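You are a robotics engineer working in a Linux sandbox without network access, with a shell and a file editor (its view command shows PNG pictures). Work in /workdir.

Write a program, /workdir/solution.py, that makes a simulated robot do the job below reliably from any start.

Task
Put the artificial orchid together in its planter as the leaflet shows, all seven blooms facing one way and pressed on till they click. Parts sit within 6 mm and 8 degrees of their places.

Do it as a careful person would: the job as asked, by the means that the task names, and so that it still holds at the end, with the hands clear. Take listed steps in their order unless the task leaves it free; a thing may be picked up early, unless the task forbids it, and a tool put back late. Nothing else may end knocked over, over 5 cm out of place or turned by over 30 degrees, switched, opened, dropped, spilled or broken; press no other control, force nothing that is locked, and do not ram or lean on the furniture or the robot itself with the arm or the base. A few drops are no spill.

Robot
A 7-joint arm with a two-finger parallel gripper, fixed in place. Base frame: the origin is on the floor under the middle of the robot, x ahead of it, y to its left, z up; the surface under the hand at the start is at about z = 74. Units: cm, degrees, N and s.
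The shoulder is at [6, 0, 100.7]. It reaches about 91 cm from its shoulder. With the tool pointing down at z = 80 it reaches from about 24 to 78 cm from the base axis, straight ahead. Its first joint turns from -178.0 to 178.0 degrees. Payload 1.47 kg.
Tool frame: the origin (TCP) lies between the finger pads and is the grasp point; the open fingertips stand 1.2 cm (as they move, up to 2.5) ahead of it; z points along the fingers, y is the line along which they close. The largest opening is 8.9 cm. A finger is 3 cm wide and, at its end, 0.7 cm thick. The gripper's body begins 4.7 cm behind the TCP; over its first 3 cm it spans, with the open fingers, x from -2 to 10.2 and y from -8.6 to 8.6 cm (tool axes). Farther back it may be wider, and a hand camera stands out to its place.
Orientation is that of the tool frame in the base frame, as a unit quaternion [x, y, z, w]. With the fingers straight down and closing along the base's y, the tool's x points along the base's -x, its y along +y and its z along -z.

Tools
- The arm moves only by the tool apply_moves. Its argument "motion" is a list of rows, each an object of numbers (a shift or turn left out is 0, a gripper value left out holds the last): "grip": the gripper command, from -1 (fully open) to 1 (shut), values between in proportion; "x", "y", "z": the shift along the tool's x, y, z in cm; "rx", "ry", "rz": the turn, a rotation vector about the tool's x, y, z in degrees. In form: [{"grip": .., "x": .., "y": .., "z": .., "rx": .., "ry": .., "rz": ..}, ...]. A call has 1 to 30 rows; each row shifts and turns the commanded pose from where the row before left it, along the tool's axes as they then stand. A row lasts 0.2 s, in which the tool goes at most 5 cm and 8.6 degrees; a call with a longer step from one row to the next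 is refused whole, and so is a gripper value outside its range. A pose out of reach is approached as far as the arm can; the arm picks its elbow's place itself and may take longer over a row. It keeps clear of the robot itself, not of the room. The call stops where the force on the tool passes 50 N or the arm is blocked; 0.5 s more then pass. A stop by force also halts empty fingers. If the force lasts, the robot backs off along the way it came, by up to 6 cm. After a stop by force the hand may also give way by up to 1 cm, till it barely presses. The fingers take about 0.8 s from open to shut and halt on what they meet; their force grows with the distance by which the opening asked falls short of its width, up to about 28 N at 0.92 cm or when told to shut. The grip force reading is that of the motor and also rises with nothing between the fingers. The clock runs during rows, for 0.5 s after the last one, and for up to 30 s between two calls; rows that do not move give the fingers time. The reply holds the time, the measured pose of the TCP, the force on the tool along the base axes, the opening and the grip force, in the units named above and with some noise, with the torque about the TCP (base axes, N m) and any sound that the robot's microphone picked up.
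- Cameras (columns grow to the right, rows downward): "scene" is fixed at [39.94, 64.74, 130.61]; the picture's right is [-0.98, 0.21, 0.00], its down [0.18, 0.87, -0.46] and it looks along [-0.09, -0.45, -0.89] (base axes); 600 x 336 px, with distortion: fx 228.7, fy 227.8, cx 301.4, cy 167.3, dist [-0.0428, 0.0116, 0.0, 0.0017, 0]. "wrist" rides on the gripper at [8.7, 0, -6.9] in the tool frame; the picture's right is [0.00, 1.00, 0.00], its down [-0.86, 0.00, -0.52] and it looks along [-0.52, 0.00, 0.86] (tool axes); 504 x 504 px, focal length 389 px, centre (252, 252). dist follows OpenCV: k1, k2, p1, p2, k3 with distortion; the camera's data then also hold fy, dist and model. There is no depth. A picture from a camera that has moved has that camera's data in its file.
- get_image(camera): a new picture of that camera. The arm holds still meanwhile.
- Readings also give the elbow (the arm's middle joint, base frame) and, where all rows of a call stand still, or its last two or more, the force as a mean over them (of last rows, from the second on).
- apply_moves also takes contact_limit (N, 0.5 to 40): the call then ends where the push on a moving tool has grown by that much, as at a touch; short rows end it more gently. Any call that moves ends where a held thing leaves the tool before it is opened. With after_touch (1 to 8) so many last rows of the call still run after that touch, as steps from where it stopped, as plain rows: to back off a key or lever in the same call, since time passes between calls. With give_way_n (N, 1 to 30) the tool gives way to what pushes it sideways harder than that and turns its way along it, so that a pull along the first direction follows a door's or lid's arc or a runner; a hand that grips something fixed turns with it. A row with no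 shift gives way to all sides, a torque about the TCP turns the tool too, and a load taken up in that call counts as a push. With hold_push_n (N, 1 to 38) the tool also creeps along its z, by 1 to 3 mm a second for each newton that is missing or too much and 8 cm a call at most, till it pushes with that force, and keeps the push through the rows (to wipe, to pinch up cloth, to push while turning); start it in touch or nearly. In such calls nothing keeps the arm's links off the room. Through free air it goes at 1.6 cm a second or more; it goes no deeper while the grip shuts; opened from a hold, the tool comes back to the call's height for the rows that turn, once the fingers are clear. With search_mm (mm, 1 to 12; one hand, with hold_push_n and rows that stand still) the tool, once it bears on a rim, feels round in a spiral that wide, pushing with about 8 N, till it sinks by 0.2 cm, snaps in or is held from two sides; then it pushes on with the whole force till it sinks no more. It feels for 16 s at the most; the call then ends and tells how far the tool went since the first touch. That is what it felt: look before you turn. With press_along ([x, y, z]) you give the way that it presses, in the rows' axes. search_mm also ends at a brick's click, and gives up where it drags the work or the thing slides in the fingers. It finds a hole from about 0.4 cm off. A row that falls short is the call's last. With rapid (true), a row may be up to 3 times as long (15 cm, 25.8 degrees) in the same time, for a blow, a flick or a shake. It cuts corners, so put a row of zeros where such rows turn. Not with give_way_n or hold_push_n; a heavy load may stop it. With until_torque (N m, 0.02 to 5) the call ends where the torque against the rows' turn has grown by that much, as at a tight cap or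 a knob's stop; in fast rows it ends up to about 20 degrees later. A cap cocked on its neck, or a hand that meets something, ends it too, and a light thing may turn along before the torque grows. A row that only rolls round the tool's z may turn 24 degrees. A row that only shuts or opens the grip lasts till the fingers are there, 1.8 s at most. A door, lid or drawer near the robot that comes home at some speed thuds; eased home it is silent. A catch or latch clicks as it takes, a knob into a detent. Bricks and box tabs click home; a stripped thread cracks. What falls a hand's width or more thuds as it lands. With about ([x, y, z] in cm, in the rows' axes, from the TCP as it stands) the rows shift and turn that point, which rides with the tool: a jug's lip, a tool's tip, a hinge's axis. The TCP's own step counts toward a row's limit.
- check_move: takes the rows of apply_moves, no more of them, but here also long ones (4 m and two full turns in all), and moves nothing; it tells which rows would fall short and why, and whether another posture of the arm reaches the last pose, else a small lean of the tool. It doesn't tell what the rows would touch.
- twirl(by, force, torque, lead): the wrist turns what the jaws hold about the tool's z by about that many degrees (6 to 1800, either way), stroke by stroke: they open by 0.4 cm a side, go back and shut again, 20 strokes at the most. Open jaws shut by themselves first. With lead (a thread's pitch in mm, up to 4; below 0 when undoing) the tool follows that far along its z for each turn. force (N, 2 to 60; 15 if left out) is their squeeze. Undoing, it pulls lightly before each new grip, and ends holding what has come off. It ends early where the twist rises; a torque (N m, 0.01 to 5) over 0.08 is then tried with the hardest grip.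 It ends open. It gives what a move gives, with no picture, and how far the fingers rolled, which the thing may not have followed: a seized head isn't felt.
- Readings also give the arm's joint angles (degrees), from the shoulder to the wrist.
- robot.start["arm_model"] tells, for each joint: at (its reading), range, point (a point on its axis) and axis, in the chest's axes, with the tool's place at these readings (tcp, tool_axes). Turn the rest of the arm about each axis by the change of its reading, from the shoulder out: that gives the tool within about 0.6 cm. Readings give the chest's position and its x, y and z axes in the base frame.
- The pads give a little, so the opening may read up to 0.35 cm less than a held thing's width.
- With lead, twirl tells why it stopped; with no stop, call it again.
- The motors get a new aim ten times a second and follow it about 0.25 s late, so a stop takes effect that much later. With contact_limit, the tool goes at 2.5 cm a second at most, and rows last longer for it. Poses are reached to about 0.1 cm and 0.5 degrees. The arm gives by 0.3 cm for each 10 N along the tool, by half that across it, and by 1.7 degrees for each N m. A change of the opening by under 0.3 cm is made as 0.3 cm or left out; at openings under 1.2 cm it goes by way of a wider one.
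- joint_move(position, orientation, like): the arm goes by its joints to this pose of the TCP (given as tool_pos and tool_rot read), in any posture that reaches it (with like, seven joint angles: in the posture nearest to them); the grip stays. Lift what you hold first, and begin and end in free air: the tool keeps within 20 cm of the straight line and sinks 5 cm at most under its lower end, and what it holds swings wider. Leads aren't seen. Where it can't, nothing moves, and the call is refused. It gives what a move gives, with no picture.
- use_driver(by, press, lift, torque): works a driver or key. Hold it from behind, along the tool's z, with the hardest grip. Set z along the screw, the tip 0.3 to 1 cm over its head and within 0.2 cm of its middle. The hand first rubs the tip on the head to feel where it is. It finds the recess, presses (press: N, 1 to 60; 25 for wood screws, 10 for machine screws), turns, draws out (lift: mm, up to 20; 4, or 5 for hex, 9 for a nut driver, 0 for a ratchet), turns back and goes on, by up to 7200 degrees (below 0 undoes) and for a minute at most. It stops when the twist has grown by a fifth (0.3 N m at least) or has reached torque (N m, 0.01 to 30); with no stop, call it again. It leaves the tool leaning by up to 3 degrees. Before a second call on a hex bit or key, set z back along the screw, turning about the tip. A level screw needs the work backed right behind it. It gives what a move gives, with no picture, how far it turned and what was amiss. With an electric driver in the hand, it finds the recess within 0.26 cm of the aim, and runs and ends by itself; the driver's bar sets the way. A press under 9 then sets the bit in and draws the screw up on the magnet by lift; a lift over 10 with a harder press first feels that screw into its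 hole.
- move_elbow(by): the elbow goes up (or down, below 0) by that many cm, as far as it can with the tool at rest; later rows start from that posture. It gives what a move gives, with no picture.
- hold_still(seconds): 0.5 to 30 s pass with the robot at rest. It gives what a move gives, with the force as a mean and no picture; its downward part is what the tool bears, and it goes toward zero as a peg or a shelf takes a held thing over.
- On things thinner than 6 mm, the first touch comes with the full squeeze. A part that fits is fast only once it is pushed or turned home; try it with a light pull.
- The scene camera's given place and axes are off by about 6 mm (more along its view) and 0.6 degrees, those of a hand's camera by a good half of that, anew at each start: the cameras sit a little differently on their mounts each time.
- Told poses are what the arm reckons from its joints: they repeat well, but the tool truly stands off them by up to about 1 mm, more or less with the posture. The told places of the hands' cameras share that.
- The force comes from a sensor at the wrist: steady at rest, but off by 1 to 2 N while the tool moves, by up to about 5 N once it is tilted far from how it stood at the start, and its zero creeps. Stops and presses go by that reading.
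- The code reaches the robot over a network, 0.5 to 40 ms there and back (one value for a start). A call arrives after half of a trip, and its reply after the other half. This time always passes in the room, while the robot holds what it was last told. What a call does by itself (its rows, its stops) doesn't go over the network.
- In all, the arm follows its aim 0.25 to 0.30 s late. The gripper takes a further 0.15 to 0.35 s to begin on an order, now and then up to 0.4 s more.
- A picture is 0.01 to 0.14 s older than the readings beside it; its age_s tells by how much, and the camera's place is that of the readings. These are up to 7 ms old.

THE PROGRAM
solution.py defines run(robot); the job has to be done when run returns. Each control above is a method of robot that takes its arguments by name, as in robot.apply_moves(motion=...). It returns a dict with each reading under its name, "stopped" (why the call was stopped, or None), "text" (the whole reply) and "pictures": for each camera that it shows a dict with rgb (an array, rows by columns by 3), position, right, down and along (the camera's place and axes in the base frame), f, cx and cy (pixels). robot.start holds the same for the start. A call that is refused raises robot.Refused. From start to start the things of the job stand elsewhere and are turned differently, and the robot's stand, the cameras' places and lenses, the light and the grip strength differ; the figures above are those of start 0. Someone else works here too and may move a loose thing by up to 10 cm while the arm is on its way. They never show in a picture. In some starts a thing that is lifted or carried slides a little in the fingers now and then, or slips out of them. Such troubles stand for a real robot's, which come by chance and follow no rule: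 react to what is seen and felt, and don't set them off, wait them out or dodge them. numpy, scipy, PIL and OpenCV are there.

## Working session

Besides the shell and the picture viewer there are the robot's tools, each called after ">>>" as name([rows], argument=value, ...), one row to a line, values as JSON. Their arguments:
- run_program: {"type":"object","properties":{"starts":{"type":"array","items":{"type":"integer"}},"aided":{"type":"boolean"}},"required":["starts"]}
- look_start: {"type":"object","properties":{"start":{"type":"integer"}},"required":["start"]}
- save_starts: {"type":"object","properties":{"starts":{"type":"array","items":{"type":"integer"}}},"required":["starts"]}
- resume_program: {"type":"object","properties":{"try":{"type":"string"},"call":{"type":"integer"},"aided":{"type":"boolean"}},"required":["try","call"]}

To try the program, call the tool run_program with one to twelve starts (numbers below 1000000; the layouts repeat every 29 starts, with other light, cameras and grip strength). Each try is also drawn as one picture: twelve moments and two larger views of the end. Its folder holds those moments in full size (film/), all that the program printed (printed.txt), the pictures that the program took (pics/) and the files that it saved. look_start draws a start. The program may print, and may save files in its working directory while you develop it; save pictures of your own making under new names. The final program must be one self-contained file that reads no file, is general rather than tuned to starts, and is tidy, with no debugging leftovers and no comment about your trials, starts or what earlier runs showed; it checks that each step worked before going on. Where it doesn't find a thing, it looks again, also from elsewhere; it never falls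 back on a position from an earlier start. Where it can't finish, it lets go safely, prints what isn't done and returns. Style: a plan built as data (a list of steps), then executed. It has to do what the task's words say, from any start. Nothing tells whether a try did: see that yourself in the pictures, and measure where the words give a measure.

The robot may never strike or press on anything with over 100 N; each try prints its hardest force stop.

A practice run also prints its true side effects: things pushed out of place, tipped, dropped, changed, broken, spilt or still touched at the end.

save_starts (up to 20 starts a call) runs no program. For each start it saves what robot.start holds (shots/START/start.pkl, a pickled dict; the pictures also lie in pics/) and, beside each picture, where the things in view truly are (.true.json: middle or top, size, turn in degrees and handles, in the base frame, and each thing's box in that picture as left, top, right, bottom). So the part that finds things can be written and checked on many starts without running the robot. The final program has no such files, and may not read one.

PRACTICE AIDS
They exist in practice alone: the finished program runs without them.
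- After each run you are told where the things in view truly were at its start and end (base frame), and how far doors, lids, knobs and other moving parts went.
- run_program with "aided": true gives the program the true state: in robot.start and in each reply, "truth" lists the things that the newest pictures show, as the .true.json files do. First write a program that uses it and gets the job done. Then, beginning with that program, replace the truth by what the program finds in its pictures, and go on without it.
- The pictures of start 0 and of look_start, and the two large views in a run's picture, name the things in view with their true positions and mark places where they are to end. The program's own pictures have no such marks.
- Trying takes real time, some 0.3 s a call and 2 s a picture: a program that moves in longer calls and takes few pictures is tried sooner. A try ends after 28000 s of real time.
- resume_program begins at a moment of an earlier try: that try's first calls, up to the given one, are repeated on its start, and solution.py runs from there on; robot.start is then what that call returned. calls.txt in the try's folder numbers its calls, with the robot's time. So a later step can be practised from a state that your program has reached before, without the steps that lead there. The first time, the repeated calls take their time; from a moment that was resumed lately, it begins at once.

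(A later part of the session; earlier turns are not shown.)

```bash
cd /workdir && cat prog/d1_planning.py prog/d2_grasps.py
```

```text
# ---------------------------------------------------------------- keeping clear
FAR = 6.0


def ball_room(things, centres, radii):
    """The least gap, up to FAR, between the things and each set of balls; centres is (sets, balls, 3)."""
    least = np.full(len(centres), FAR)
    middles = centres.mean(1)
    sizes = (length(centres - middles[:, None]) + radii).max(1, initial=0)
    for thing in things:
        near = thing.distance(middles) - sizes < least
        gaps = thing.distance(centres[near].reshape(-1, 3)).reshape(-1, len(radii)) - radii
        least[near] = np.minimum(least[near], gaps.min(1))
    return least


def hand_room(things, tools, width):
    """The least gap between the things and the hand at each of the tool poses."""
    balls = np.r_[hand_balls(round(width, 1), True), ARM_BALLS[-3:, 1:]]
    finger = balls[:, 3] < 0.6
    return np.minimum(*(ball_room(things, apply(tools, group[:, :3]), group[:, 3])
                        for group in (balls[finger], balls[~finger])))


def arm_centres(frames):
    links = frames[:, ARM_BALLS[:, 0].astype(int)]
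    return np.einsum('nkij,kj->nki', links[..., :3, :3], ARM_BALLS[:, 1:4]) + links[..., :3, 3]


class Space:
    """The free space for the arm with the hand at one opening, perhaps holding a part."""

    def __init__(self, things, width, load=None):
        self.things, self.hand = list(things), hand_balls(round(width, 1))
        if load is not None:
            self.hand = np.r_[self.hand, np.insert(thin_out(load, 1.0), 3, 0.5, 1)]

    def arm_room(self, q):
        """The least gap between the arm's links and the things, or the robot itself."""
        frames = link_frames(q)
        arm, radii = arm_centres(frames), ARM_BALLS[:, 4]
        hand = apply(frames[:, 6], self.hand[:, :3])
        base = np.broadcast_to(BASE_BALLS[:, :3], (len(arm), len(BASE_BALLS), 3))
        inner, inner_radii = np.concatenate([base, arm[:, :12]], 1), np.r_[BASE_BALLS[:, 3], radii[:12]]
        to_hand = length(hand[:, :, None] - inner[:, None]) - self.hand[:, 3:] - inner_radii
        to_wrist = length(arm[:, 11:, None] - inner[:, None, :9]) - radii[11:, None] - inner_radii[:9]
        own = np.minimum(to_hand.min((1, 2)), to_wrist.min((1, 2)))
        return np.minimum(ball_room(self.things, arm[:, :-3], radii[:-3]), np.where(own < 1, own - 1, 99))

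    def tool_room(self, tools):
        balls = np.r_[self.hand, ARM_BALLS[-3:, 1:]]
        return ball_room(self.things, apply(np.asarray(tools), balls[:, :3]), balls[:, 3])

    def room(self, q):
        return np.minimum(self.arm_room(q), self.tool_room(link_frames(q)[:, 6]))

    def stances(self, T, near, ways=(), keep=6, step=6.0, travel_weight=1.0):
        """The best clear postures for tool pose T, with costs; the tool can go on by each shift in ways."""
        q = postures(T, step)
        if len(q):
            q = q[limit_room(q) > 4]
        if not len(q):
            return q, np.zeros(0)
        cost = awkwardness(q) + travel_weight * travel(q, near)
        order = np.argsort(cost)[:40]
        q, cost = q[order], cost[order]
        ok = self.arm_room(q) > 1.5
        end = q
        for way in ways:
            passed = follow(end, way)
            end = passed[-1]
            ok &= (limit_room(passed).min(0) > 4) & (self.arm_room(end) > 1.0)
            ok &= np.abs(np.diff(passed, axis=0)).max((0, 2)) < 12
            cost = cost + awkwardness(end)
        order = np.flatnonzero(ok)[np.argsort(cost[ok])][:keep]
        return q[order], cost[order]

    def route(self, start, goal):
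        """Postures that lead from start to goal in straight joint moves, well clear of things, or None."""
        ends = np.array([start, goal])
        end_tools, end_room = link_frames(ends)[:, 6], self.room(ends)

        def clear(a, b):
            q = a + np.linspace(0, 1, 2 + int(np.abs(b - a).sum() / 4))[:, None] * (b - a)
            tools = link_frames(q)[:, 6]
            away = length(tools[:, None, :3, 3] - end_tools[:, :3, 3])
            need = np.minimum(3.5, (np.minimum(0.7 * end_room, end_room - 0.1) + 0.15 * away).min(1))
            if angle(tools[:, :3, 2], -Z).max() > angle(end_tools[:, :3, 2], -Z).max() + 35:
                return False
            return all((self.room(q[part]) >= need[part]).all() for part in (np.s_[::5], np.s_[:]))

        if clear(start, goal):
            return [goal]
        nodes = [start, goal]
        for q, T in zip(ends, end_tools):
            for way in (Z, unit(Z - T[:3, 2]), unit(Z + unit((SHOULDER - T[:3, 3]) * (1, 1, 0)))):
                nodes += list(follow(q, 32 * way, 4)[[2, 4, 6, 8], 0])
        random = np.random.default_rng(0)
        verdicts = {}
        for spread in (0, 25, 50, 80):
            mix = random.random((60 if spread else 0, 1))
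            extra = start * mix + goal * (1 - mix) + random.normal(0, 1, (len(mix), 7)) * spread
            extra = np.r_[nodes[2:], extra] if not spread else extra
            extra = extra[(limit_room(extra) > 4) & (self.room(extra) > 3)]
            nodes = (nodes if spread else nodes[:2]) + list(extra[np.argsort(awkwardness(extra))][:24])
            path = lazy_search(np.array(nodes), clear, verdicts)
            if path:
                return path
        return None


def travel(a, b):
    """A cost for going from one posture to another."""
    change = np.abs(np.asarray(a) - b)
    return 0.7 * change.max(-1) + 0.1 * change.sum(-1)


def lazy_search(nodes, clear, verdicts, patience=120):
    """The cheapest chain from node 0 to node 1; links are tested only when they are about to be used."""
    cost = travel(nodes[:, None], nodes[None]) + 25
    queue, done, tests = [(0, 0, [0])], set(), 0
    while queue and tests < patience:
        _, spent, chain = heapq.heappop(queue)
        here = chain[-1]
        if here in done:
            continue
        if len(chain) > 1:
            link = tuple(sorted(chain[-2:]))
            if link not in verdicts:
                verdicts[link] = clear(*nodes[list(link)])
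                tests += 1
            if not verdicts[link]:
                continue
        if here == 1:
            return list(nodes[chain[1:]])
        done.add(here)
        for i in set(range(len(nodes))) - done:
            total = spent + cost[here, i]
            heapq.heappush(queue, (total + (cost[i, 1] if i != 1 else 0), total, chain + [i]))
    return None


# ---------------------------------------------------------------- grasps
class Grasps:
    """Tool poses in a part's frame, with the part's width there, the opening to come with, and a cost for each.

    A hand that comes askew by so many degrees rocks the part into line as it shuts.
    """

    def __init__(self, name, shape, width, play, options, askew=0):
        self.name, self.width, self.opening = name, width, width + play
        pads = shift(0, 0, fingertip(width) - 0.9)
        self.skew = pads @ turn(X, askew) @ inverse(pads)
        poses, costs = (np.array(a) for a in zip(*options))
        poses, costs = np.concatenate([poses, poses @ turn(Z, 180)]), np.tile(costs, 2) + 3 * abs(askew)
        own = [Thing('own', np.eye(4), shape)]
        room = np.min([hand_room(own, backed(poses @ self.skew, back), self.opening) for back in (0, 1, 2.5)], 0)
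        ok = (room > 0.18) & (hand_room(own, poses, width + 0.3) > 0.03)
        self.poses, self.costs = poses[ok], (costs + tightness(room, 0.4))[ok]


def tightness(room, ample=0.9):
    return 60 * np.maximum(0, ample - room)


def pinch(point, approach, closing, width, across, depth):
    """The tool pose that has the point between the pads, so far off their middle and so far behind their tips."""
    return frame(approach, closing, point) @ shift(-across, 0, depth - fingertip(width))


def pad_contact(G, points, width):
    """Which of the points lie between the pads."""
    x, _, z = apply(inverse(G), points).T
    return (np.abs(x) < 1.3) & (z < fingertip(width) - 0.25) & (z > fingertip(width) - 3.2)


def round_grasps(low, high, width, azimuths, elevations, enough):
    """Grasps across a stretch of the z axis; they cost more the less of it lies between the pads."""
    axis, options = np.outer(np.arange(low + 0.05, high, 0.1), Z), []
    for azimuth, elevation in grid(azimuths, elevations):
        turned = turn(Z, azimuth) @ turn(Y, -elevation)
        for across, depth in grid(np.arange(-1.5, 1.6, 0.5), (0.1, 0.5, 1.1)):
            G = pinch(axis.mean(0), -turned[:3, 0], turned[:3, 1], width, across, depth)
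            contact = 0.1 * pad_contact(G, axis, width).sum()
            if contact > enough / 2 and pad_contact(G @ shift(0, 0, -0.15), axis, width).sum() > 3:
                options.append((G, 40 * max(0, 1 - contact / enough)))
    return options


def leaf_grasps(shape):
    widest = shape.halves.argmax()
    edges = shape.rib[widest] + shape.fold * shape.halves[widest] * shape.normals[widest]
    width = 2 * shape.halves[widest]
    by_edges = [(pinch(edges, turn(Y, lean)[:3, :3] @ -Z, Y, width, across, depth),
                 0.15 * abs(lean) + 10 * abs(across) + 10 * abs(depth - 1.1))
                for lean, across, depth in grid(range(-180, 180, 15), (-0.5, 0, 0.5), (0.6, 1.1))]
    by_faces = []
    for i, side, lean in itertools.product(range(3, 13), (1, -1), range(-75, 76, 15)):
        out = unit(side * Y + shape.fold * shape.normals[i])
        normal = np.cross(out, np.cross(shape.normals[i], out))
        middle = shape.rib[i] + 0.5 * shape.halves[i] * out - 0.15 * normal
        by_faces.append((pinch(middle, turn(normal, lean)[:3, :3] @ -out, normal, 0.9, 0, 0.4 * shape.halves[i]),
                         70 + 0.6 * abs(lean) + 2 * max(0, abs(lean) - 45) + 30 * max(0, i - 10)))
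    by_collar = round_grasps(0, 2, 2 * COLLAR, range(0, 360, 15), range(-60, 76, 15), 1.6)
    by_peg = round_grasps(-PEG, -0.2, 0.8, range(0, 360, 90), range(-90, 31, 15), 1.6)
    return [Grasps('edges', shape, width, 1.6, by_edges), Grasps('faces', shape, 0.9, 1.3, by_faces),
            Grasps('collar', shape, 2 * COLLAR, 1.0, [(G, cost + 70) for G, cost in by_collar]),
            Grasps('peg', shape, 0.8, 1.2, [(G, cost + 90) for G, cost in by_peg]),
            *(Grasps('faces', shape, 0.9, 2.4, by_faces, askew) for askew in (20, -20, 36, -36))]


def spike_grasps(shape):
    top = shape.stem[1, 2]
    line = np.concatenate([np.linspace(a, b, round(10 * length(b - a))) for a, b in zip(shape.stem, shape.stem[1:])])
    by_bend = []
    for lean, across, drop in grid(range(-90, 31, 15), np.arange(-1.2, 1.3, 0.4), np.arange(-2, 3, 0.5)):
        G = pinch((top - drop) * Z, turn(Y, lean)[:3, :3] @ -Z, Y, 0.56, across, 0.5)
        held = line[pad_contact(G, line, 0.56)]
        if len(held) > 15:
            by_bend.append((G, 0.2 * abs(lean) + max(0, 35 - len(held)) + 3 * abs(drop - 0.5)))
    by_stem = [(G, cost + 60) for z in (4.5, 7.5) for G, cost in
               round_grasps(z - 1.5, z + 1.5, 0.56, range(0, 360, 30), range(-45, 61, 15), 2.6)]
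    return [Grasps('bend', shape, 0.56, 1.6, by_bend), Grasps('stem', shape, 0.56, 1.2, by_stem)]


def bloom_grasps(shape):
    by_cap = []
    for lean, across, depth in grid(range(-90, 16, 15), np.arange(-1, 1.1, 0.2), (0.3, 0.6, 0.9)):
        G = pinch(1.1 * Z, turn(Y, lean)[:3, :3] @ -Z, Y, 2 * CAP, across, depth)
        contact = 0.1 * pad_contact(G, np.outer(np.arange(0.05, 1.75, 0.1), Z), 2 * CAP).sum()
        if contact > 0.7:
            by_cap.append((G, 0.6 * abs(lean) + 25 * max(0, 1.1 - contact) + 10 * abs(across)))
    return [Grasps('cap', shape, 2 * CAP, 1.3, by_cap)]


def moss_grasps(shape):
    options = [(pinch((x, 0, 0), turn(Y, lean)[:3, :3] @ -Z, Y, 5.6, 0, 1.2), 12 * abs(x) + abs(lean))
               for x, lean in grid(range(-4, 5), (0, -15, 15))]
    return [Grasps('sides', shape, 5.6, play, options) for play in (1.8, 0.9)]


@functools.lru_cache(None)
def grasps_of(kind):
    makers = {'leaf': leaf_grasps, 'spike': spike_grasps, 'bloom': bloom_grasps, 'moss': moss_grasps}
    return makers[kind.split()[-1]](SHAPES[kind])


STANDOFF = {'moss': 5.0, 'leaf': 4.5, 'spike': 4.5, 'bloom': 3.0}


def raised(T, height):
    return shift(0, 0, height) @ T


def backed(T, distance):
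    return T @ shift(0, 0, -distance)


def clearance_costs(things, tools, opening, standoff):
    """Costs for having the hand at each of the tool poses, and for leaving them upwards or backwards."""
    lean = angle(tools[:, :3, 2], -Z)
    room = np.where((lean < 97) & (stretch(tools) < 64.6), FAR, 0)
    for move, share in [(backed, 0)] + list(itertools.product((backed, raised), (0.3, 0.6, 1))):
        ok = room > 0.15
        room[ok] = np.minimum(room[ok], hand_room(things, move(tools[ok], share * standoff), opening))
    return np.where(room > 0.15, tightness(room) + 0.2 * lean + 0.6 * np.maximum(0, lean - 60), np.inf)


def blindness(shape, poses, width):
    """Costs for grasps from which the camera has a poor view of an upright part and its foot."""
    cameras, foot = poses @ MOUNT, shape.hull[:, 2].min() * Z
    eyes = cameras[:, :3, 3]
    lines = eyes[:, None] - (eyes - 4 * unit(eyes))[:, None] * np.linspace(0, 1, 30)[:, None]
    behind_part = shape.distance(lines.reshape(-1, 3)).reshape(len(eyes), 30).min(1) < 0.25
    in_hand = apply(np.linalg.inv(poses), np.r_[[foot], spread_out(shape.skin, 24)])
    seen = apply(inverse(MOUNT), in_hand)
    shown = (np.abs(seen[..., :2]).max(-1) < 0.6 * seen[..., 2]) & (seen[..., 2] > 6)
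    shown &= ~finger_boxes(width).crosses(MOUNT[:3, 3], in_hand.reshape(-1, 3)).reshape(shown.shape)
    return (30 * behind_part + 150 * ~shown[:, 0] + 400 * np.maximum(0, 0.55 - shown.mean(1))
            + 3 * np.maximum(0, angle(foot - eyes, -Z) - 50) + 2 * np.maximum(0, angle(seen[:, 0], Z) - 22))


def pick_ways(tool, standoff):
    """Where the tool waits before a pick, and its shifts from there."""
    return backed(tool, standoff), [standoff * tool[:3, 2], standoff * Z]


def place_ways(tool, standoff):
    return raised(tool, standoff), [-standoff * Z, -standoff * tool[:3, 2]]


class Transfer:
    """A way to take a part and set it on a seat."""

    def __init__(self, part, family, grasp, seat, cost):
        self.part, self.family, self.grasp, self.seat, self.cost = part, family, grasp, seat, cost


def cheapest(transfers):
    return min(filter(None, transfers), key=lambda transfer: transfer.cost, default=None)


def plan_transfer(part, seats, others, near, held=None):
    """The best way to take the part to one of the seats, or None. held is the transfer under way, if any."""
    standoff, space, known, best = STANDOFF[part.sort], Space(others, 4), {}, None

    def reach_cost(tool, ways):
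        key = (ways, tuple((tool[:3, :3] * 10).round().flat), tuple((tool[:3, 3] / 1.5).round()))
        if key not in known:
            start, shifts = ways(tool, standoff)
            known[key] = 0.5 * min(space.stances(start, near, shifts, travel_weight=0.1)[1], default=np.inf)
        return known[key]

    for family in [held.family] if held else grasps_of(part.kind):
        poses, costs = held.grasp[None] if held else family.poses, np.zeros(1)
        if not held:
            if best and best.cost < family.costs.min() + 60:
                continue
            costs = family.costs + clearance_costs(others, part.T @ poses @ family.skew, family.opening, standoff)
            poses, costs = poses[np.isfinite(costs)], costs[np.isfinite(costs)]
        if not len(poses) or not seats:
            continue
        if seats[0].base.kind != 'room':
            costs = costs + blindness(part.shape, poses, family.width)
        options, budget = [], len(known) + 250
        for seat in seats:
            total = costs + clearance_costs(others, seat.T @ poses, family.opening, standoff)
            options += [Transfer(part, family, poses[i], seat, total[i]) for i in np.flatnonzero(np.isfinite(total))]
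        for option in sorted(options, key=lambda option: option.cost):
            if (best and option.cost > best.cost - 10) or len(known) > budget:
                break
            option.cost += 0 if held else reach_cost(part.T @ option.grasp @ family.skew, pick_ways)
            if np.isfinite(option.cost):
                option.cost += reach_cost(option.seat.T @ option.grasp, place_ways)
            if option.cost < (best.cost if best else np.inf):
                best, budget = option, min(budget, len(known) + 40)
    return best
```

```bash
cd /workdir && cat prog/e_vision.py
```

```text
# ---------------------------------------------------------------- pictures
MOUNT = frame((-0.517, 0, 0.856), (-0.856, 0, -0.517), (8.68, 0, -6.93))


class Camera:
    """The hand camera's place on the tool and its colour balance, both found anew in each run."""

    def __init__(self):
        self.mount, self.gain = MOUNT, np.ones(3, np.float32)

    def balance(self, views):
        """Makes the table top, the darkest of the common colours, a grey of 70."""
        pixels = np.concatenate([cv2.blur(v.raw, (7, 7))[::6, ::6][~v.fingers[::6, ::6]] for v in views])
        logs = np.log(pixels + 1)
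        tone = np.c_[logs[:, 1] / 3, logs[:, [0, 2]] - logs[:, 1:2]]
        tried = tone[::80]
        crowd = cKDTree(tone).query_ball_point(tried, 0.06, return_length=True)
        dark = tried[:, 0] < tried[crowd > 0.35 * crowd.max(), 0].min() + 0.1
        table = length(tone - tried[(crowd * dark).argmax()]) < 0.1
        self.gain = (70 / np.median(pixels[table], 0)).astype(np.float32)


def ramp(value, low, high):
    return np.clip((value - low) / (high - low), 0, 1)


def sample(image, pixels):
    """The image's values at any array of pixels; zero outside."""
    flat = pixels.reshape(-1, 2).astype(np.float32)
    rows = np.concatenate([flat, np.zeros((256 - len(flat) % 256, 2), np.float32)]).reshape(-1, 256, 2)
    values = cv2.remap(image, rows, None, cv2.INTER_LINEAR).reshape((-1,) + image.shape[2:])
    return values[:len(flat)].reshape(pixels.shape[:-1] + image.shape[2:])


class View:
    """A picture of the hand camera, with the tool's pose and the hand's opening as they were."""

    def __init__(self, camera, picture, tool_place, width):
        self.camera, self.raw, self.load = camera, picture['rgb'].astype(np.float32), []
        self.focal, self.centre = picture['f'], np.array([picture['cx'], picture['cy']]) - 0.5
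        self.size = np.array(self.raw.shape[1::-1])
        self.tool = pose((frame(picture['along'], picture['down'], 0) @ inverse(MOUNT))[:3, :3], tool_place)
        self.hand = Thing('hand', self.tool, finger_boxes(width))

    @property
    def T(self):
        return self.tool @ self.camera.mount

    def project(self, points):
        T = self.T
        local = (points - T[:3, 3]) @ T[:3, :3]
        return self.focal * local[..., :2] / np.maximum(local[..., 2:], 0.5) + self.centre

    def scale(self, point):
        """Pixels to a cm at that point."""
        return self.focal / max(3, np.dot(point - self.T[:3, 3], self.T[:3, 2]))

    def covers(self, pixels, margin=0):
        return ((pixels > margin) & (pixels < self.size - 1 - margin)).all(-1)

    def shows(self, thing):
        pixels = self.project(apply(thing.T, thing.shape.hull))
        ahead = (apply(thing.T, thing.shape.hull) - self.T[:3, 3]) @ self.T[:3, 2] > 1
        return ahead.any() and (pixels[ahead].max(0) > 0).all() and (pixels[ahead].min(0) < self.size).all()

    def silhouette(self, T, pieces, zoom=1):
        mask = np.zeros(self.size[::-1] * zoom, np.uint8)
        corners = (self.project(apply(T, np.concatenate(pieces))) + 0.5) * zoom - 0.5
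        corners = np.round(np.clip(corners, -9000, 9000) * 16).astype(np.int32)
        for piece in np.split(corners, np.cumsum([len(piece) for piece in pieces[:-1]], dtype=int)):
            cv2.fillConvexPoly(mask, cv2.convexHull(piece), 1, cv2.LINE_8, 4)
        return mask

    def shadow(self, things, grow=0):
        """The pixels that the things cover."""
        mask = np.zeros(self.size[::-1], np.uint8)
        for thing in things:
            if self.shows(thing):
                mask |= self.silhouette(thing.T, thing.shape.pieces)
        return cv2.dilate(mask, np.ones((2 * grow + 1,) * 2, np.uint8)) > 0

    def depths(self, things):
        """For each pixel, about how far the nearest of the things is."""
        depths = np.full(self.size[::-1], 999, np.float32)
        pieces = [apply(thing.T, piece) for thing in things if self.shows(thing) for piece in thing.shape.pieces]
        away = [length(piece.mean(0) - self.T[:3, 3]) for piece in pieces]
        for i in np.argsort(away)[::-1]:
            corners = np.clip(self.project(pieces[i]), -9000, 9000).round().astype(np.int32)
            cv2.fillConvexPoly(depths, cv2.convexHull(corners), float(away[i]))
        return cv2.erode(depths, np.ones((7, 7), np.uint8))

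    def fingers(self):
        """The pixels that the hand and its load cover."""
        return self.shadow([self.hand] + self.load, 6)

    def image(self):
        return self.raw * self.camera.gain

    def colours(self):
        """How surely each pixel has each of the colours that matter."""
        r, g, b = cv2.split(cv2.GaussianBlur(self.image, (0, 0), 0.7))
        total = r + g + b + 30
        plain = 1 - ramp((np.maximum(np.maximum(r, g), b) - np.minimum(np.minimum(r, g), b)) / total, 0.06, 0.09)
        return {'green': ramp(np.minimum(2 * g - r - b, 3 * (g - r)) / total, 0.04, 0.10),
                'pink': ramp((np.minimum(r, b) - g) / total, 0.01, 0.05),
                'wood': ramp((r - b) / total, 0.06, 0.09) * ramp(r - g, 0, 8) * ramp(g - b, 0, 8),
                'white': ramp(g, 115, 145) * plain,
                'table': ramp(g, 35, 45) * (1 - ramp(g, 95, 110)) * plain}


# ---------------------------------------------------------------- fitting shapes to edges
def outline(view, T, pieces):
    """Points on the outline of the pieces, in their own frame, with their outward directions in the picture."""
    corners = np.concatenate(pieces)
    pixels = view.project(apply(T, corners)).astype(np.float32)
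    starts = np.cumsum([0] + [len(piece) for piece in pieces])
    rings = [a + cv2.convexHull(pixels[a:b], returnPoints=False)[:, 0] for a, b in zip(starts, starts[1:])]
    i, j = np.concatenate(rings), np.concatenate([np.roll(ring, -1) for ring in rings])
    shown = view.covers(pixels[i], -150) & view.covers(pixels[j], -150)
    i, j = i[shown], j[shown]
    sides = pixels[j] - pixels[i]
    run = np.r_[0, np.cumsum(length(sides))]
    at = np.arange(1, run[-1], max(2.0, 0.15 * view.scale(apply(T, corners.mean(0)))))
    k = np.searchsorted(run, at) - 1
    part = ((at - run[k]) / (run[k + 1] - run[k]))[:, None]
    normals = unit(sides[k, ::-1] * (1, -1))
    beyond = (pixels[i[k]] + part * sides[k])[:, None] + normals[:, None] * np.array([[1.1], [2.5]])
    free = sample(view.silhouette(T, pieces, 2), np.round(2 * beyond + 0.5)).max(1) == 0
    return (corners[i[k]] * (1 - part) + corners[j[k]] * part)[free], normals[free]


def nearest_edges(view, pixels, normals, reach, colour):
    """The offset along each normal to the likeliest edge, and how clear that is. With no colour, light must end."""
    steps = np.arange(-round(reach) - 3, round(reach) + 3.1, 0.5)
    probes = pixels[:, None] + normals[:, None] * steps[:, None]
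    slope = 2 * ndimage.gaussian_filter1d(sample(view.image, probes), 1.4, axis=1, order=1, mode='nearest')
    slope = length(slope) if colour else np.maximum(0, -slope[..., 0])
    inner = slope[:, 6:-6]
    clear = (inner >= slope[:, 5:-7]) & (inner >= slope[:, 7:-5])
    clear = clear * inner / (inner + 6) * (1 - 0.3 * np.abs(steps[6:-6]) / reach)
    if colour:
        sure = sample(view.colours[colour], probes)
        clear *= np.maximum(sure[:, 2:-10], sure[:, 4:-8]) * (1 - 0.45 * np.minimum(sure[:, 10:-2], sure[:, 11:-1]))
    rows, best = np.arange(len(pixels)), clear.argmax(1)
    before, peak, after = (slope[rows, best + k] for k in (5, 6, 7))
    between_steps = np.clip((before - after) / (2 * (before - 2 * peak + after) - 1e-6), -1, 1)
    return steps[best + 6] + 0.5 * between_steps, clear[rows, best]


class Sight:
    """What one view shows of one thing, given the other things that may hide it or blend with it."""

    def __init__(self, view, thing, others):
        self.view, self.thing, others = view, thing, others + view.load
        self.screens = [view.hand] + [t for t in others if isinstance(t.shape, Block) and t.kind != 'room']
        self.depths = view.depths([t for t in others if isinstance(t.shape, Part)])

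    def visible(self, points, margin):
        eye, pixels = self.view.T[:3, 3], self.view.project(points)
        ok = self.view.covers(pixels, margin) & ((points - eye) @ self.view.T[:3, 2] > 3)
        ok &= sample(self.depths, pixels.round()) > length(points - eye) + 0.7
        for screen in self.screens:
            ok &= ~screen.shape.crosses(screen.local(eye), screen.local(points))
        return ok

    def expected(self, T):
        """For each colour, the points of the thing at pose T that should show as edges, and their normals."""
        view, shape = self.view, self.thing.shape
        if isinstance(shape, Block):
            at, along, dark = np.moveaxis(view.project(apply(T, shape.marks)), 1, 0)
            normals = unit((along - at)[:, ::-1] * (1, -1))
            yield None, shape.marks[:, 0], normals * np.sign(dots(normals, dark - at))[:, None]
            return
        depth = {colour: length(apply(T, spots.mean(0)) - view.T[:3, 3]) for colour, spots in shape.spots.items()}
        nearer = []
        for colour in sorted(depth, key=depth.get):
            points, normals = outline(view, T, shape.coloured[colour])
            if nearer and len(points):
                free = sample(view.silhouette(T, nearer), view.project(apply(T, points))) == 0
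                points, normals = points[free], normals[free]
            yield colour, points, normals
            nearer = nearer + shape.coloured[colour]

    def match(self, T, reach):
        """Finds edges within reach (cm) of the expected ones. Tells how many were expected."""
        self.scale = self.view.scale(apply(T, self.thing.shape.middle))
        reach = np.clip(reach * self.scale, 2, 30)
        found, count = [np.zeros((0, 7))], 0
        for colour, points, normals in self.expected(T):
            if not len(points):
                continue
            pixels = self.view.project(apply(T, points))
            ok = self.visible(apply(T, points), 5)
            if ok.any():
                off, clear = nearest_edges(self.view, pixels[ok], normals[ok], reach, colour)
                found.append(np.c_[points[ok], normals[ok], pixels[ok] + off[:, None] * normals[ok]][clear > 0.25])
                count += ok.sum()
        self.points, self.normals, self.edges = np.split(np.concatenate(found), [3, 5], axis=1)
        self.reach = reach
        return count

    def misses(self, T):
        return dots(self.view.project(apply(T, self.points)) - self.edges, self.normals)

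    def equations(self, T, pivot, margin=0):
        """Weighted misses, and their slopes: for a nudge about the pivot, the margin and a nudge of the camera."""
        C, world = self.view.T, apply(T, self.points)
        local = (world - C[:3, 3]) @ C[:3, :3]
        pull = np.c_[self.normals, -dots(self.normals, local[:, :2]) / local[:, 2]] * self.view.focal / local[:, 2:]
        push, lever = pull @ C[:3, :3].T @ pivot[:3, :3], (world - pivot[:3, 3]) @ pivot[:3, :3]
        miss = self.misses(T) + margin
        weight = 0.5 / np.sqrt(1 + (miss / max(0.6, self.reach / 4)) ** 2)
        slopes = np.c_[push, np.radians(np.cross(lever, push)), np.ones(len(miss)), -pull, -np.radians(np.cross(local, pull))]
        return miss * weight, slopes * weight[:, None]


FREE = (3, 3, 3, 30, 30, 30)
LEVEL = (0.5, 0.5, 0.08, 0.25, 0.25, 2)
LYING = (1, 1, 0.2, 5, 5, 10)
SEATED = (0.2, 0.2, 0.1, 2, 2, 4)


def fit(thing, views, others, spread=FREE, reaches=(1.0, 0.6, 0.3, 0.15, 0.1), pivot=None, prior=None):
    """The pose near thing.T that suits the edges best, the share of edges that agree, and their number.

    spread tells how far the thing may shift and turn from the prior pose, along and about the pivot's axes.
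    """
    pivot = shift(thing.middle) if pivot is None else pivot
    others = [other for other in others if other is not thing]
    sights = [Sight(view, thing, others) for view in views if view.shows(thing)]
    held = inverse(pivot) @ (thing.T if prior is None else prior)
    T, v, count = thing.T, np.r_[offset(pivot, thing.T @ inverse(held)), 0], 0
    stiff = 1 / np.r_[spread, 0.4] ** 2  # the seventh unknown is a margin, in pixels, by which all edges stand out
    for reach in reaches if sights else ():
        count = sum(sight.match(T, reach) for sight in sights)
        trust = min(1, 80 / (count + 1))
        for _ in range(4):
            miss, slopes = map(np.concatenate, zip(*(sight.equations(T, pivot @ shift(v[:3]), v[6]) for sight in sights)))
            J = slopes[:, :7]
            v = v - np.linalg.solve(trust * J.T @ J + np.diag(stiff), trust * J.T @ miss + stiff * v)
            T = pivot @ nudge(v) @ held
    agree = sum((np.abs(sight.misses(T)) < max(1.2, 0.08 * sight.scale)).sum() for sight in sights)
    return rigid(T), agree / max(count, 1), count


def calibrate(camera, things, views, others):
    """Finds the camera's mount together with the poses of some level blocks."""
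    sights = [[Sight(view, thing, [t for t in others if t is not thing]) for view in views if view.shows(thing)]
              for thing in things]
    stiff = 1 / np.r_[np.tile((3, 3, 0.005, 0.02, 0.02, 30), len(things)), 0.5, 0.5, 0.5, 0.5, 0.5, 0.5] ** 2
    starts = [thing.nominal for thing in things]
    v = np.concatenate([offset(T, thing.T) for T, thing in zip(starts, things)] + [offset(MOUNT, camera.mount)])
    for reach in (1.0, 0.6, 0.3, 0.2, 0.1, 0.1):
        for thing, group in zip(things, sights):
            for sight in group:
                sight.match(thing.T, min(reach, 0.25) if thing.kind == 'moss' else reach)
        for _ in range(3):
            A, b = np.diag(stiff), stiff * v
            for k, (thing, group) in enumerate(zip(things, sights)):
                miss, J = map(np.concatenate, zip(*(sight.equations(thing.T, thing.T) for sight in group)))
                J, columns = np.delete(J, 6, 1), np.r_[6 * k:6 * k + 6, -6:0]
                A[np.ix_(columns, columns)] += J.T @ J
                b[columns] += J.T @ miss
            v = v - np.linalg.solve(A, b)
            camera.mount = MOUNT @ nudge(v[-6:])
            for k, thing in enumerate(things):
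                thing.T = starts[k] @ nudge(v[6 * k:6 * k + 6])


# ---------------------------------------------------------------- finding things
class Chart:
    """The table seen from above, put together from views, in cells of half a cm."""
    CELL = 0.5
    XS, YS = np.arange(-30, 115, CELL), np.arange(-100, 115, CELL)

    def __init__(self, views):
        self.views = views

    def layer(self, colour, z):
        """The mean of that colour in the plane at height z, and how many views see each cell."""
        points = np.stack(np.broadcast_arrays(self.XS, self.YS[:, None], z), -1)
        total, seen = np.zeros((2,) + points.shape[:2], np.float32)
        for view in self.views:
            pixels, free = view.project(points), (~view.fingers).astype(np.float32)
            total += sample(view.colours[colour] * free, pixels)
            seen += sample(free, pixels)
        return total / np.maximum(seen, 0.01), seen

    def peaks(self, colour, z, boxes, yaws, count):
        """The level poses at which the colour best suits a pattern of boxes (x from, x to, half y, weight)."""
        layer, seen = self.layer(colour, z)
        layer = np.where(seen > 0.5, layer, 0.3).astype(np.float32)
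        radius = max(math.hypot(max(-box[0], box[1]), box[2]) for box in boxes)
        x, y = np.meshgrid(*[np.arange(-int(radius / self.CELL), int(radius / self.CELL) + 1) * self.CELL] * 2)
        best, best_yaw = np.full(layer.shape, -9.0), np.zeros(layer.shape)
        for yaw in yaws:
            u, v = x * cos(yaw) + y * sin(yaw), y * cos(yaw) - x * sin(yaw)
            pattern, taken = np.zeros(x.shape, np.float32), np.zeros(x.shape, bool)
            for low, high, half, weight in boxes:
                box = (u >= low) & (u <= high) & (np.abs(v) <= half) & ~taken
                pattern[box], taken = weight / box.sum(), taken | box
            score = cv2.filter2D(layer, -1, pattern)
            best_yaw[score > best] = yaw
            best = np.maximum(best, score)
        rows, columns = np.nonzero((best == ndimage.maximum_filter(best, 7)) & (best > 0.25))
        order = np.argsort(-best[rows, columns])[:count]
        return [(best[i, j], upright(self.XS[j], self.YS[i], z, best_yaw[i, j]))
                for i, j in zip(rows[order], columns[order])]


def patch(half_x, half_y):
    """The pattern of a rectangle of one colour with none of it round about."""
    return [(-half_x + 1.2, half_x - 1.2, half_y - 1.2, 0.3), (-half_x, half_x, half_y, 0.7),
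            (-half_x - 1.5, half_x + 1.5, half_y + 1.5, -1)]


PATTERNS = {
    'planter': ('white', [(-8.6, 8.6, 2.9, 0), (-10, 10, 4.4, 1), (-12, 12, 6.4, -1)]),
    'leaflet': ('white', [(0, 3, 21, 1), (0, 3, 24, -0.5), (-3, 0, 24, -0.7)]),
    'moss': ('green', patch(8.5, 2.8)),
    'leaf rack': ('wood', patch(13.5, 4.5)),
    'bloom rack': ('wood', patch(13, 5.4)),
    'spike rack': ('wood', patch(12, 4.5)),
}


def find_block(kind, views, others):
    """The likeliest block of that kind as it stands on the table, with a score, or None."""
    colour, boxes = PATTERNS[kind]
    yaws = range(0, 360, 4) if kind == 'leaflet' else range(0, 180, 4)
    tries = {'moss': [shift(x, y, 0) for x, y in grid([0, -0.6, 0.6], [0, -0.6, 0.6])],
             'leaf rack': [np.eye(4), turn(Z, 180)]}.get(kind, [np.eye(4)])
    reaches = (0.4, 0.3, 0.15) if kind == 'moss' else (2, 1, 0.5, 0.3)
    best = None
    for match, T in Chart(views).peaks(colour, TABLE + HEIGHTS[kind], boxes, yaws, 4):
        if any(other.distance(T[None, :3, 3] - Z)[0] < 0 for other in others if isinstance(other.shape, Block)):
            continue
        for change in tries:
            thing = Thing(kind, T @ change)
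            thing.T, agree, count = fit(thing, views, others, (3, 3, 0.3, 0.5, 0.5, 30), reaches, shift(thing.place))
            thing.score = agree + match
            if count > 40 and thing.score > (best.score if best else 0.9):
                best = thing
            if agree > 0.9:
                break
    return best


def find_racked(rack, views, others, flips):
    """The parts that stand in a rack. The rack is turned by whichever of the flips suits them best."""
    ways = []
    for flip in flips:
        parts = []
        for kind, local in RACKS[rack.kind]:
            part = Thing(kind, rack.T @ turn(Z, flip) @ local @ turn(Y, 2))
            if all(length(part.place - other.place) > 1.5 for other in others if other.base is rack):
                part.T, agree, count = fit(part, views, others, SEATED, (0.6, 0.3, 0.2), part.T)
                part.score, part.seat = agree * count / (count + 15), Seat(rack, local)
                parts.append(part)
        ways.append((sum(part.score ** 2 for part in parts), flip, parts))
    _, flip, parts = max(ways)
    rack.T = rack.T @ turn(Z, flip)
    return [part for part in parts if part.score > {'leaf rack': 0.7, 'spike rack': 0.5}.get(rack.kind, 0.15)]


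class Field:
    """For the cells round a spot: how far they lie, as the views see them, from pixels of a colour."""
    CELL = 0.4

    def __init__(self, views, colour, low, high, others):
        self.low = low
        axes = [np.arange(a, b, self.CELL) for a, b in zip(low, high)]
        points = np.stack(np.meshgrid(*axes, indexing='ij'), -1).astype(np.float32)
        flat = points.reshape(-1, 3)
        blocks = [t for t in others if isinstance(t.shape, Block) and t.distance(flat[::97]).min() < 12]
        total, seen = np.full(len(flat), 0.1), np.full(len(flat), 0.25)
        for view in views:
            pixels = view.project(flat)
            if not view.covers(pixels[::97]).any():
                continue
            blind = view.fingers | view.shadow([t for t in others if t.kind == 'moss' or isinstance(t.shape, Part)], 2)
            gap = cv2.distanceTransform(((view.colours[colour] < 0.5) | blind).astype(np.uint8), cv2.DIST_L2, 3)
            gap, free = sample(np.dstack([gap, ~blind]).astype(np.float32), pixels).T
            gap = np.sqrt(np.minimum(gap / view.scale((low + high) / 2), 2))
            for block in blocks:
                if block.kind != 'room':
                    behind = np.flatnonzero(sample(view.shadow([block]).astype(np.uint8), pixels) * free * gap)
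                    free[behind[block.shape.crosses(block.local(view.T[:3, 3]), block.local(flat[behind]))]] = 0
            total, seen = total + gap * free, seen + free
        self.cost = np.pad((total / seen).reshape(points.shape[:3]), 1, constant_values=1.5)

    def at(self, points):
        cells = np.clip(((points - self.low) / self.CELL + 1.5).astype(int), 0, np.array(self.cost.shape) - 1)
        return self.cost[cells[..., 0], cells[..., 1], cells[..., 2]]


def likely_poses(shape, fields, spot, up):
    """Two poses of a part near the spot, with about that side up, at which its points have the right colours."""
    random = np.random.default_rng(0)
    corners = spread_out(shape.hull, 12) - shape.middle

    def cost(R, middles):
        hover = np.abs(middles[:, 2] + (R[:, 2] @ corners.T).min(1) - TABLE)
        return 0.01 * hover + 0.5 * np.maximum(0, 0.55 - R[:, 2] @ up) + sum(
            fields[colour].at((spots - shape.middle) @ R.transpose(0, 2, 1) + middles[:, None]).mean(1)
            for colour, spots in shape.spots.items())
    R = Rotation.random(36000, random).as_matrix()
    R = R[R[:, 2] @ up > 0.55]
    middles = spot + random.uniform(-1, 1, (len(R), 3)) * (6, 6, 0)
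    middles[:, 2] = TABLE - (R[:, 2] @ corners.T).min(1) + random.exponential(1, len(R))
    costs = cost(R, middles)
    for keep, size in zip(np.geomspace(400, 40, 30).astype(int), np.geomspace(1.2, 0.12, 30)):
        best = np.argsort(costs)[:keep]
        R, middles, costs = R[best], middles[best], costs[best]
        for _ in range(4):
            tried_R = Rotation.from_rotvec(random.normal(0, 0.2 * size, (keep, 3))).as_matrix() @ R
            tried_middles = middles + random.normal(0, 0.7 * size, (keep, 3))
            tried = cost(tried_R, tried_middles)
            better = tried < costs
            R[better], middles[better], costs[better] = tried_R[better], tried_middles[better], tried[better]
    poses = [pose(R[i], middles[i] - R[i] @ shape.middle) for i in np.argsort(costs)]
    return poses[:1] + [T for T in poses if apart(T, poses[0])[1] > 25][:1]


def stray_spots(views, colour, others):
    """Places on the table where the views show that colour though no known thing lies there, largest first."""
    points = []
    for view in views:
        known = view.shadow([t for t in others if t.kind == 'moss' or isinstance(t.shape, Part)], 4)
        known |= view.fingers | view.shadow([t for t in others if t.kind == 'leaflet'], 2)
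        rows, columns = np.nonzero(((view.colours[colour] > 0.7) & ~known)[::2, ::2])
        rays = np.c_[(2 * np.c_[columns, rows] - view.centre) / view.focal, np.ones(len(rows))] @ view.T[:3, :3].T
        rays = rays[rays[:, 2] < -0.3]
        points.append(thin_out(view.T[:3, 3] + rays * (TABLE + 2 - view.T[2, 3]) / rays[:, 2:], 0.5))
    points = np.concatenate(points)
    points, spots = points[length(points[:, :2]) < 100], []
    while len(points):
        crowd = cKDTree(points).query_ball_point(points, 6, return_length=True)
        if crowd.max() < 12:
            break
        spots.append(points[length(points - points[crowd.argmax()]) < 6].mean(0))
        points = points[length(points - spots[-1]) > 8]
    return spots


def find_part(kinds, views, others, spot):
    """The part of one of those kinds that lies loose near the spot, or None."""
    size = max(length(SHAPES[kind].hull - SHAPES[kind].middle).max() for kind in kinds)
    low = np.r_[spot[:2] - size - 6, TABLE - 0.3]
    high = np.r_[spot[:2] + size + 6, TABLE + 14]
    fields = {colour: Field(views, colour, low, high, others) for colour in SHAPES[kinds[0]].spots}
    found = [Thing(kind, T) for kind in kinds for up in (X, Y, Z, -X, -Y, -Z)
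             for T in likely_poses(SHAPES[kind], fields, spot, up)]
    for keep, reaches in ((4, (0.8, 0.4)), (1, (0.8, 0.5, 0.3, 0.2))):
        for thing in found:
            thing.T, agree, count = fit(thing, views, others, reaches=reaches)
            thing.score = agree * count / (count + 15)
        found = sorted(found, key=lambda thing: -thing.score)[:keep]
    return found[0] if found[0].score > 0.55 else None
```

```bash
cd /workdir && cat prog/f_control.py prog/g_bench.py
```

```text
# ---------------------------------------------------------------- moving the robot
class Arm:
    """Moves the robot and keeps its last reading."""

    def __init__(self, robot):
        self.robot, self.reading, self.grip = robot, robot.start, -1.0

    @property
    def tool(self):
        return pose(Rotation.from_quat(self.reading['tool_rot']).as_matrix(), self.reading['tool_pos'])

    @property
    def joints(self):
        return np.array(self.reading['joint angles'], float)

    @property
    def width(self):
        return self.reading['gripper_width']

    @property
    def force(self):
        return np.array(self.reading['force'], float)

    def call(self, control, **arguments):
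        """Runs one control and tells why it stopped early, if it did."""
        self.reading = getattr(self.robot, control)(**arguments)
        return self.reading['stopped']

    def move(self, *goals, step=4.0, rest=1, **options):
        """Takes the tool through the poses in straight lines."""
        rows, here = [], self.tool
        for goal in goals:
            distance, twist = apart(here, goal)
            for T in between(here, goal, max(1, math.ceil(distance / step), math.ceil(twist / min(8, 8 * step)))):
                rows.append(dict(zip(('x', 'y', 'z', 'rx', 'ry', 'rz'), offset(here, T).tolist()), grip=self.grip))
                here = T
        rows += [{'grip': self.grip}] * rest
        for first in range(0, len(rows), 30):
            if self.call('apply_moves', motion=rows[first:first + 30], **options):
                break
        return self.reading['stopped']

    def set_hand(self, width):
        self.grip = float(np.clip(1 - 2 * width / OPEN, -1, 1))
        self.call('apply_moves', motion=[{'grip': self.grip}])

    def swing(self, goal):
        """Goes to a posture by the joints, in short stages. Tells whether the arm kept to them."""
        start, done = self.joints, 0
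        stage = 1 / math.ceil(np.abs(goal - start).max() / 45 + 1e-6)
        while done < 0.999:
            for share in (1, 1.4, 0.6, 1.8, 0.3):
                ahead = min(1, done + share * stage)
                q = start + ahead * (goal - start)
                T = tool_at(q)
                with contextlib.suppress(self.robot.Refused):
                    self.call('joint_move', position=T[:3, 3].tolist(), like=q.tolist(),
                              orientation=Rotation.from_matrix(T[:3, :3]).as_quat().tolist())
                    break
            else:
                return False
            if self.reading['stopped'] or np.abs(self.joints - q).max() > 15:
                return False
            done = ahead
        return True


# ---------------------------------------------------------------- keeping track of the things
STOCK = {'long leaf': 2, 'short leaf': 2, 'short spike': 1, 'tall spike': 1, 'bloom': 7}
SWEEP = ([(52, azimuth, 130, 55) for azimuth in (-48, -16, 16, 48, 80)]  # the eye's radius, azimuth and height; the
         + [(75, azimuth, 124, 67) for azimuth in (64, 32, 0, -32)])     # radius at which it looks at the table
UNKNOWN = Block((shift(75, 0, 88), (50, 120, 14)), (shift(0, 80, 88), (40, 50, 14)))
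IN_HAND = (0.3, 0.1, 0.3, 4, 10, 4)
SLIPS = ([turn(Y, a) for a in (0, 10, -10, 20, -20, 32, -32)] + [shift(0.8 * way) for way in (Z, X, -X, -Z)]
         + [turn(axis, a) for axis in (X, Z) for a in (10, -10)])


def polar(radius, azimuth, z):
    return np.array([radius * cos(azimuth), radius * sin(azimuth), z])


class Bench:
    """What is known of the things on the table, with the looks and moves that keep it true."""

    def __init__(self, robot):
        self.arm, self.camera = Arm(robot), Camera()
        self.things = [Thing('room', np.eye(4))]
        self.carried = None  # the transfer whose part is in the hand
        self.ground = None  # an area that is known to be table
        self.sweeps, self.calibrated = 0, False

    @property
    def held(self):
        return self.carried and self.carried.part

    def every(self, kind):
        return [thing for thing in self.things if thing.kind == kind]

    def the(self, kind):
        if not self.every(kind):
            raise Trouble(f'the {kind} is not to be seen')
        return self.every(kind)[0]

    def besides(self, *left_out):
        """The things on the table, but for these."""
        return [thing for thing in self.things if thing not in left_out and thing is not self.held]

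    def family(self, base):
        """A thing with all that sits on it."""
        return [base] + [thing for child in self.things if child.base is base for thing in self.family(child)]

    def relocate(self, thing, T):
        change = T @ inverse(thing.T)
        for member in self.family(thing.base if thing.kind == 'moss' and thing.base else thing):
            member.T = rigid(change @ member.T)

    def forget(self, thing):
        self.things = [other for other in self.things if other not in self.family(thing)]

    # ---- moving
    def space(self, extra=()):
        load = self.held and apply(inverse(self.carried.grasp), self.held.shape.skin)
        return Space(self.besides() + list(extra), self.arm.width, load)

    def go(self, tools, ways=(), margin=0.0, extra=()):
        """Takes the tool to whichever of the poses is easiest to get to. Tells whether there was one."""
        space, tools, options = self.space(extra), np.array(tools), []
        for tool in tools[space.tool_room(tools) > margin] if margin else tools:
            options += zip(*space.stances(tool, self.arm.joints, ways, keep=3, step=12.0 if margin else 4.0))
        for goal, _ in sorted(options, key=lambda option: option[1])[:5]:
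            path = space.route(self.arm.joints, goal)
            arrived = path and all(self.arm.swing(posture) for posture in path)
            self.check_grip()
            if arrived:
                return True
        return False

    def move(self, *tools, **options):
        stopped = self.arm.move(*tools, **options)
        self.check_grip()
        return stopped

    def check_grip(self):
        """Raises Trouble if the part has left the hand."""
        if self.held:
            self.held.T = self.arm.tool @ inverse(self.carried.grasp)
            if self.arm.width < 0.08:
                part, self.carried = self.held, None
                self.forget(part)
                raise Trouble(f'the {part.kind} slipped out of the hand')

    # ---- looking
    def picture(self):
        self.arm.call('hold_still', seconds=0.5)
        self.check_grip()
        picture = self.arm.robot.get_image(camera='wrist')['pictures']['wrist']
        view = View(self.camera, picture, self.arm.reading['tool_pos'], self.arm.width)
        if self.held:
            self.held.T = view.tool @ inverse(self.carried.grasp)
            view.load = [Thing(self.held.kind, self.held.T)]
        return view

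    def look(self, point, count=2, distance=22):
        """Close views of a point from different sides."""
        if not self.held:
            self.arm.set_hand(OPEN)
        views = []
        screens = [thing for thing in self.things if isinstance(thing.shape, Block) and thing.distance(point[None]) > 1]
        for further, tilt in ((0, 25), (6, 25), (6, 45), (14, 25), (14, 45)):
            while len(views) < count:
                eyes = [point + (distance + further) * polar(sin(tilt), azimuth, cos(tilt)) for azimuth in range(0, 360, 30)]
                tools = [frame(point - eye, -Z, eye) @ turn(X, -6) @ inverse(MOUNT) for eye in eyes
                         if all(angle(eye - point, view.T[:3, 3] - point) > 28 for view in views)
                         and not any(t.shape.crosses(t.local(eye), t.local(point[None])) for t in screens)]
                if not tools or not self.go(tools, margin=3):
                    break
                views.append(self.picture())
        return views

    def track(self, thing, views, reaches=(0.6, 0.3, 0.15, 0.1), enough=0.5):
        """Corrects a thing's pose by the views. Tells whether they show it there; None if they can't."""
        spread = LEVEL if isinstance(thing.shape, Block) else SEATED if thing.seat else LYING
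        pivot = shift(thing.middle) if spread is LYING else thing.nominal
        T, agree, count = fit(thing, views, self.besides(), spread, reaches, pivot, thing.nominal)
        if count < 6:
            return None
        if agree < enough * (0.5 if thing.kind == 'bloom' else 1):
            return False if count > 15 else None
        self.relocate(thing, T)
        return True

    def track_hold(self, view):
        """Finds how the part lies in the fingers now. Tells whether the view shows it."""
        part, view.load = self.held, []
        pivot = view.tool @ shift(0, 0, fingertip(self.arm.width) - 1)
        best_T, best, _ = fit(part, [view], self.besides(), (1e-3,) * 6, (0.1,), pivot)
        for change in SLIPS:
            trial = Thing(part.kind, pivot @ change @ inverse(pivot) @ part.T)
            trial.T = fit(trial, [view], self.besides(), IN_HAND, (0.8, 0.5, 0.3), pivot)[0]
            T, agree, count = fit(trial, [view], self.besides(), IN_HAND, (0.3, 0.15, 0.1), pivot)
            score = agree * count / (count + 3) - 0.12 * apart(T, part.T)[0]
            if score > best:
                best_T, best = T, score
            if best > 0.75:
                break
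        if best > 0.35:
            part.T, self.carried.grasp = best_T, rigid(inverse(best_T) @ view.tool)
        view.load = [Thing(part.kind, part.T)]
        return best > 0.35

    def examine(self, part):
        """Looks closely at a loose part."""
        views = self.look(part.middle)
        if not self.track(part, views, (1.0, 0.6, 0.3, 0.15), 0.6):
            self.forget(part)
            raise Trouble(f'the {part.kind} is not where it was')
        part.examined = True

    # ---- finding everything
    def sweep(self):
        """Views of the whole table; each sweep takes them from slightly other places."""
        unknown = [] if self.calibrated else [Thing('unknown', np.eye(4), UNKNOWN)]
        if not self.held:
            self.arm.set_hand(OPEN)
        if not self.sweeps:
            self.move(raised(self.arm.tool, 117 - self.arm.tool[2, 3]), rest=0)
        aside, views = (0, 10, -10)[self.sweeps % 3], []
        for radius, azimuth, height, aim in SWEEP if self.arm.joints[0] < 16 else SWEEP[4::-1] + SWEEP[:4:-1]:
            eye, target = polar(radius, azimuth + aside, height), polar(aim, azimuth + aside, TABLE)
            tools = [frame(target - eye, X, eye) @ turn(Z, roll) @ inverse(MOUNT) for roll in range(0, 360, 45)]
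            if self.go(tools, margin=2, extra=unknown):
                views.append(self.picture())
        self.sweeps += 1
        if len(views) < 3:
            raise Trouble('the arm cannot get a view of the table')
        return views

    def survey(self):
        """Looks over the whole table, and finds what has moved or is missing."""
        views = self.sweep()
        if not self.calibrated:
            self.start_afresh(views)
        else:
            self.recheck(views)
        self.find_blocks(views)
        self.find_parts(views)
        if not self.calibrated:
            blocks = [self.the('planter'), self.the('moss')]
            near = self.look(blocks[1].place)
            if not self.track(blocks[1], near):
                raise Trouble('the moss is not where it was')
            calibrate(self.camera, blocks, views + near, self.things)
            self.calibrated = blocks[1].examined = True
            self.ground = Delaunay(np.concatenate([apply(t.T, t.shape.hull)[:, :2] for t in self.things[1:] if not t.base]))

    def start_afresh(self, views):
        self.things = self.every('room')
        self.camera.balance(views)
        for kind in ('planter', 'moss'):
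            self.things += filter(None, [find_block(kind, views, self.things)])
            self.the(kind)
            calibrate(self.camera, self.things[1:], views, self.things)

    def recheck(self, views):
        """Follows the blocks that have moved, and forgets the parts that are gone."""
        for thing in self.besides(self.the('room')):
            if isinstance(thing.shape, Block) and not thing.base and not self.track(thing, views):
                found = find_block(thing.kind, views, self.besides(*self.family(thing)))
                if found:
                    self.relocate(thing, min(found.T, found.T @ turn(Z, 180), key=lambda T: apart(T, thing.T)[1]))
        for thing in self.besides():
            if isinstance(thing.shape, Part) and (not thing.base or thing.failures):
                if self.track(thing, views, (0.6, 0.3, 0.2), 0.35 if thing.seat else 0.55) is False:
                    self.forget(thing)

    def find_blocks(self, views):
        while True:
            found = [find_block(kind, views, self.besides()) for kind in PATTERNS if not self.every(kind)]
            if not any(found):
                return
            self.things.append(max(filter(None, found), key=lambda block: block.score))

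    def missing(self):
        return [kind for kind, count in STOCK.items() if len(self.every(kind)) < count]

    def find_parts(self, views):
        for rack in [thing for thing in self.things if thing.kind in RACKS]:
            if any(kind in self.missing() for kind, _ in RACKS[rack.kind]):
                flips = (0,) if rack.examined else (0, 180)
                for part in sorted(find_racked(rack, views, self.besides(), flips), key=lambda part: -part.score):
                    if part.kind in self.missing():
                        self.things.append(part)
                rack.examined = True
        for sort, colour in (('leaf', 'green'), ('spike', 'green'), ('bloom', 'pink')):
            tried = []
            while len(tried) < 4:
                kinds = [kind for kind in self.missing() if kind.endswith(sort)]
                spots = [spot for spot in stray_spots(views, colour, self.besides()) if kinds
                         and all(length(spot - other) > 3 for other in tried)]
                if not spots:
                    break
                part = find_part(kinds, views, self.besides(), spots[0])
                if part:
                    self.things.append(part)
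                else:
                    tried.append(spots[0])
```

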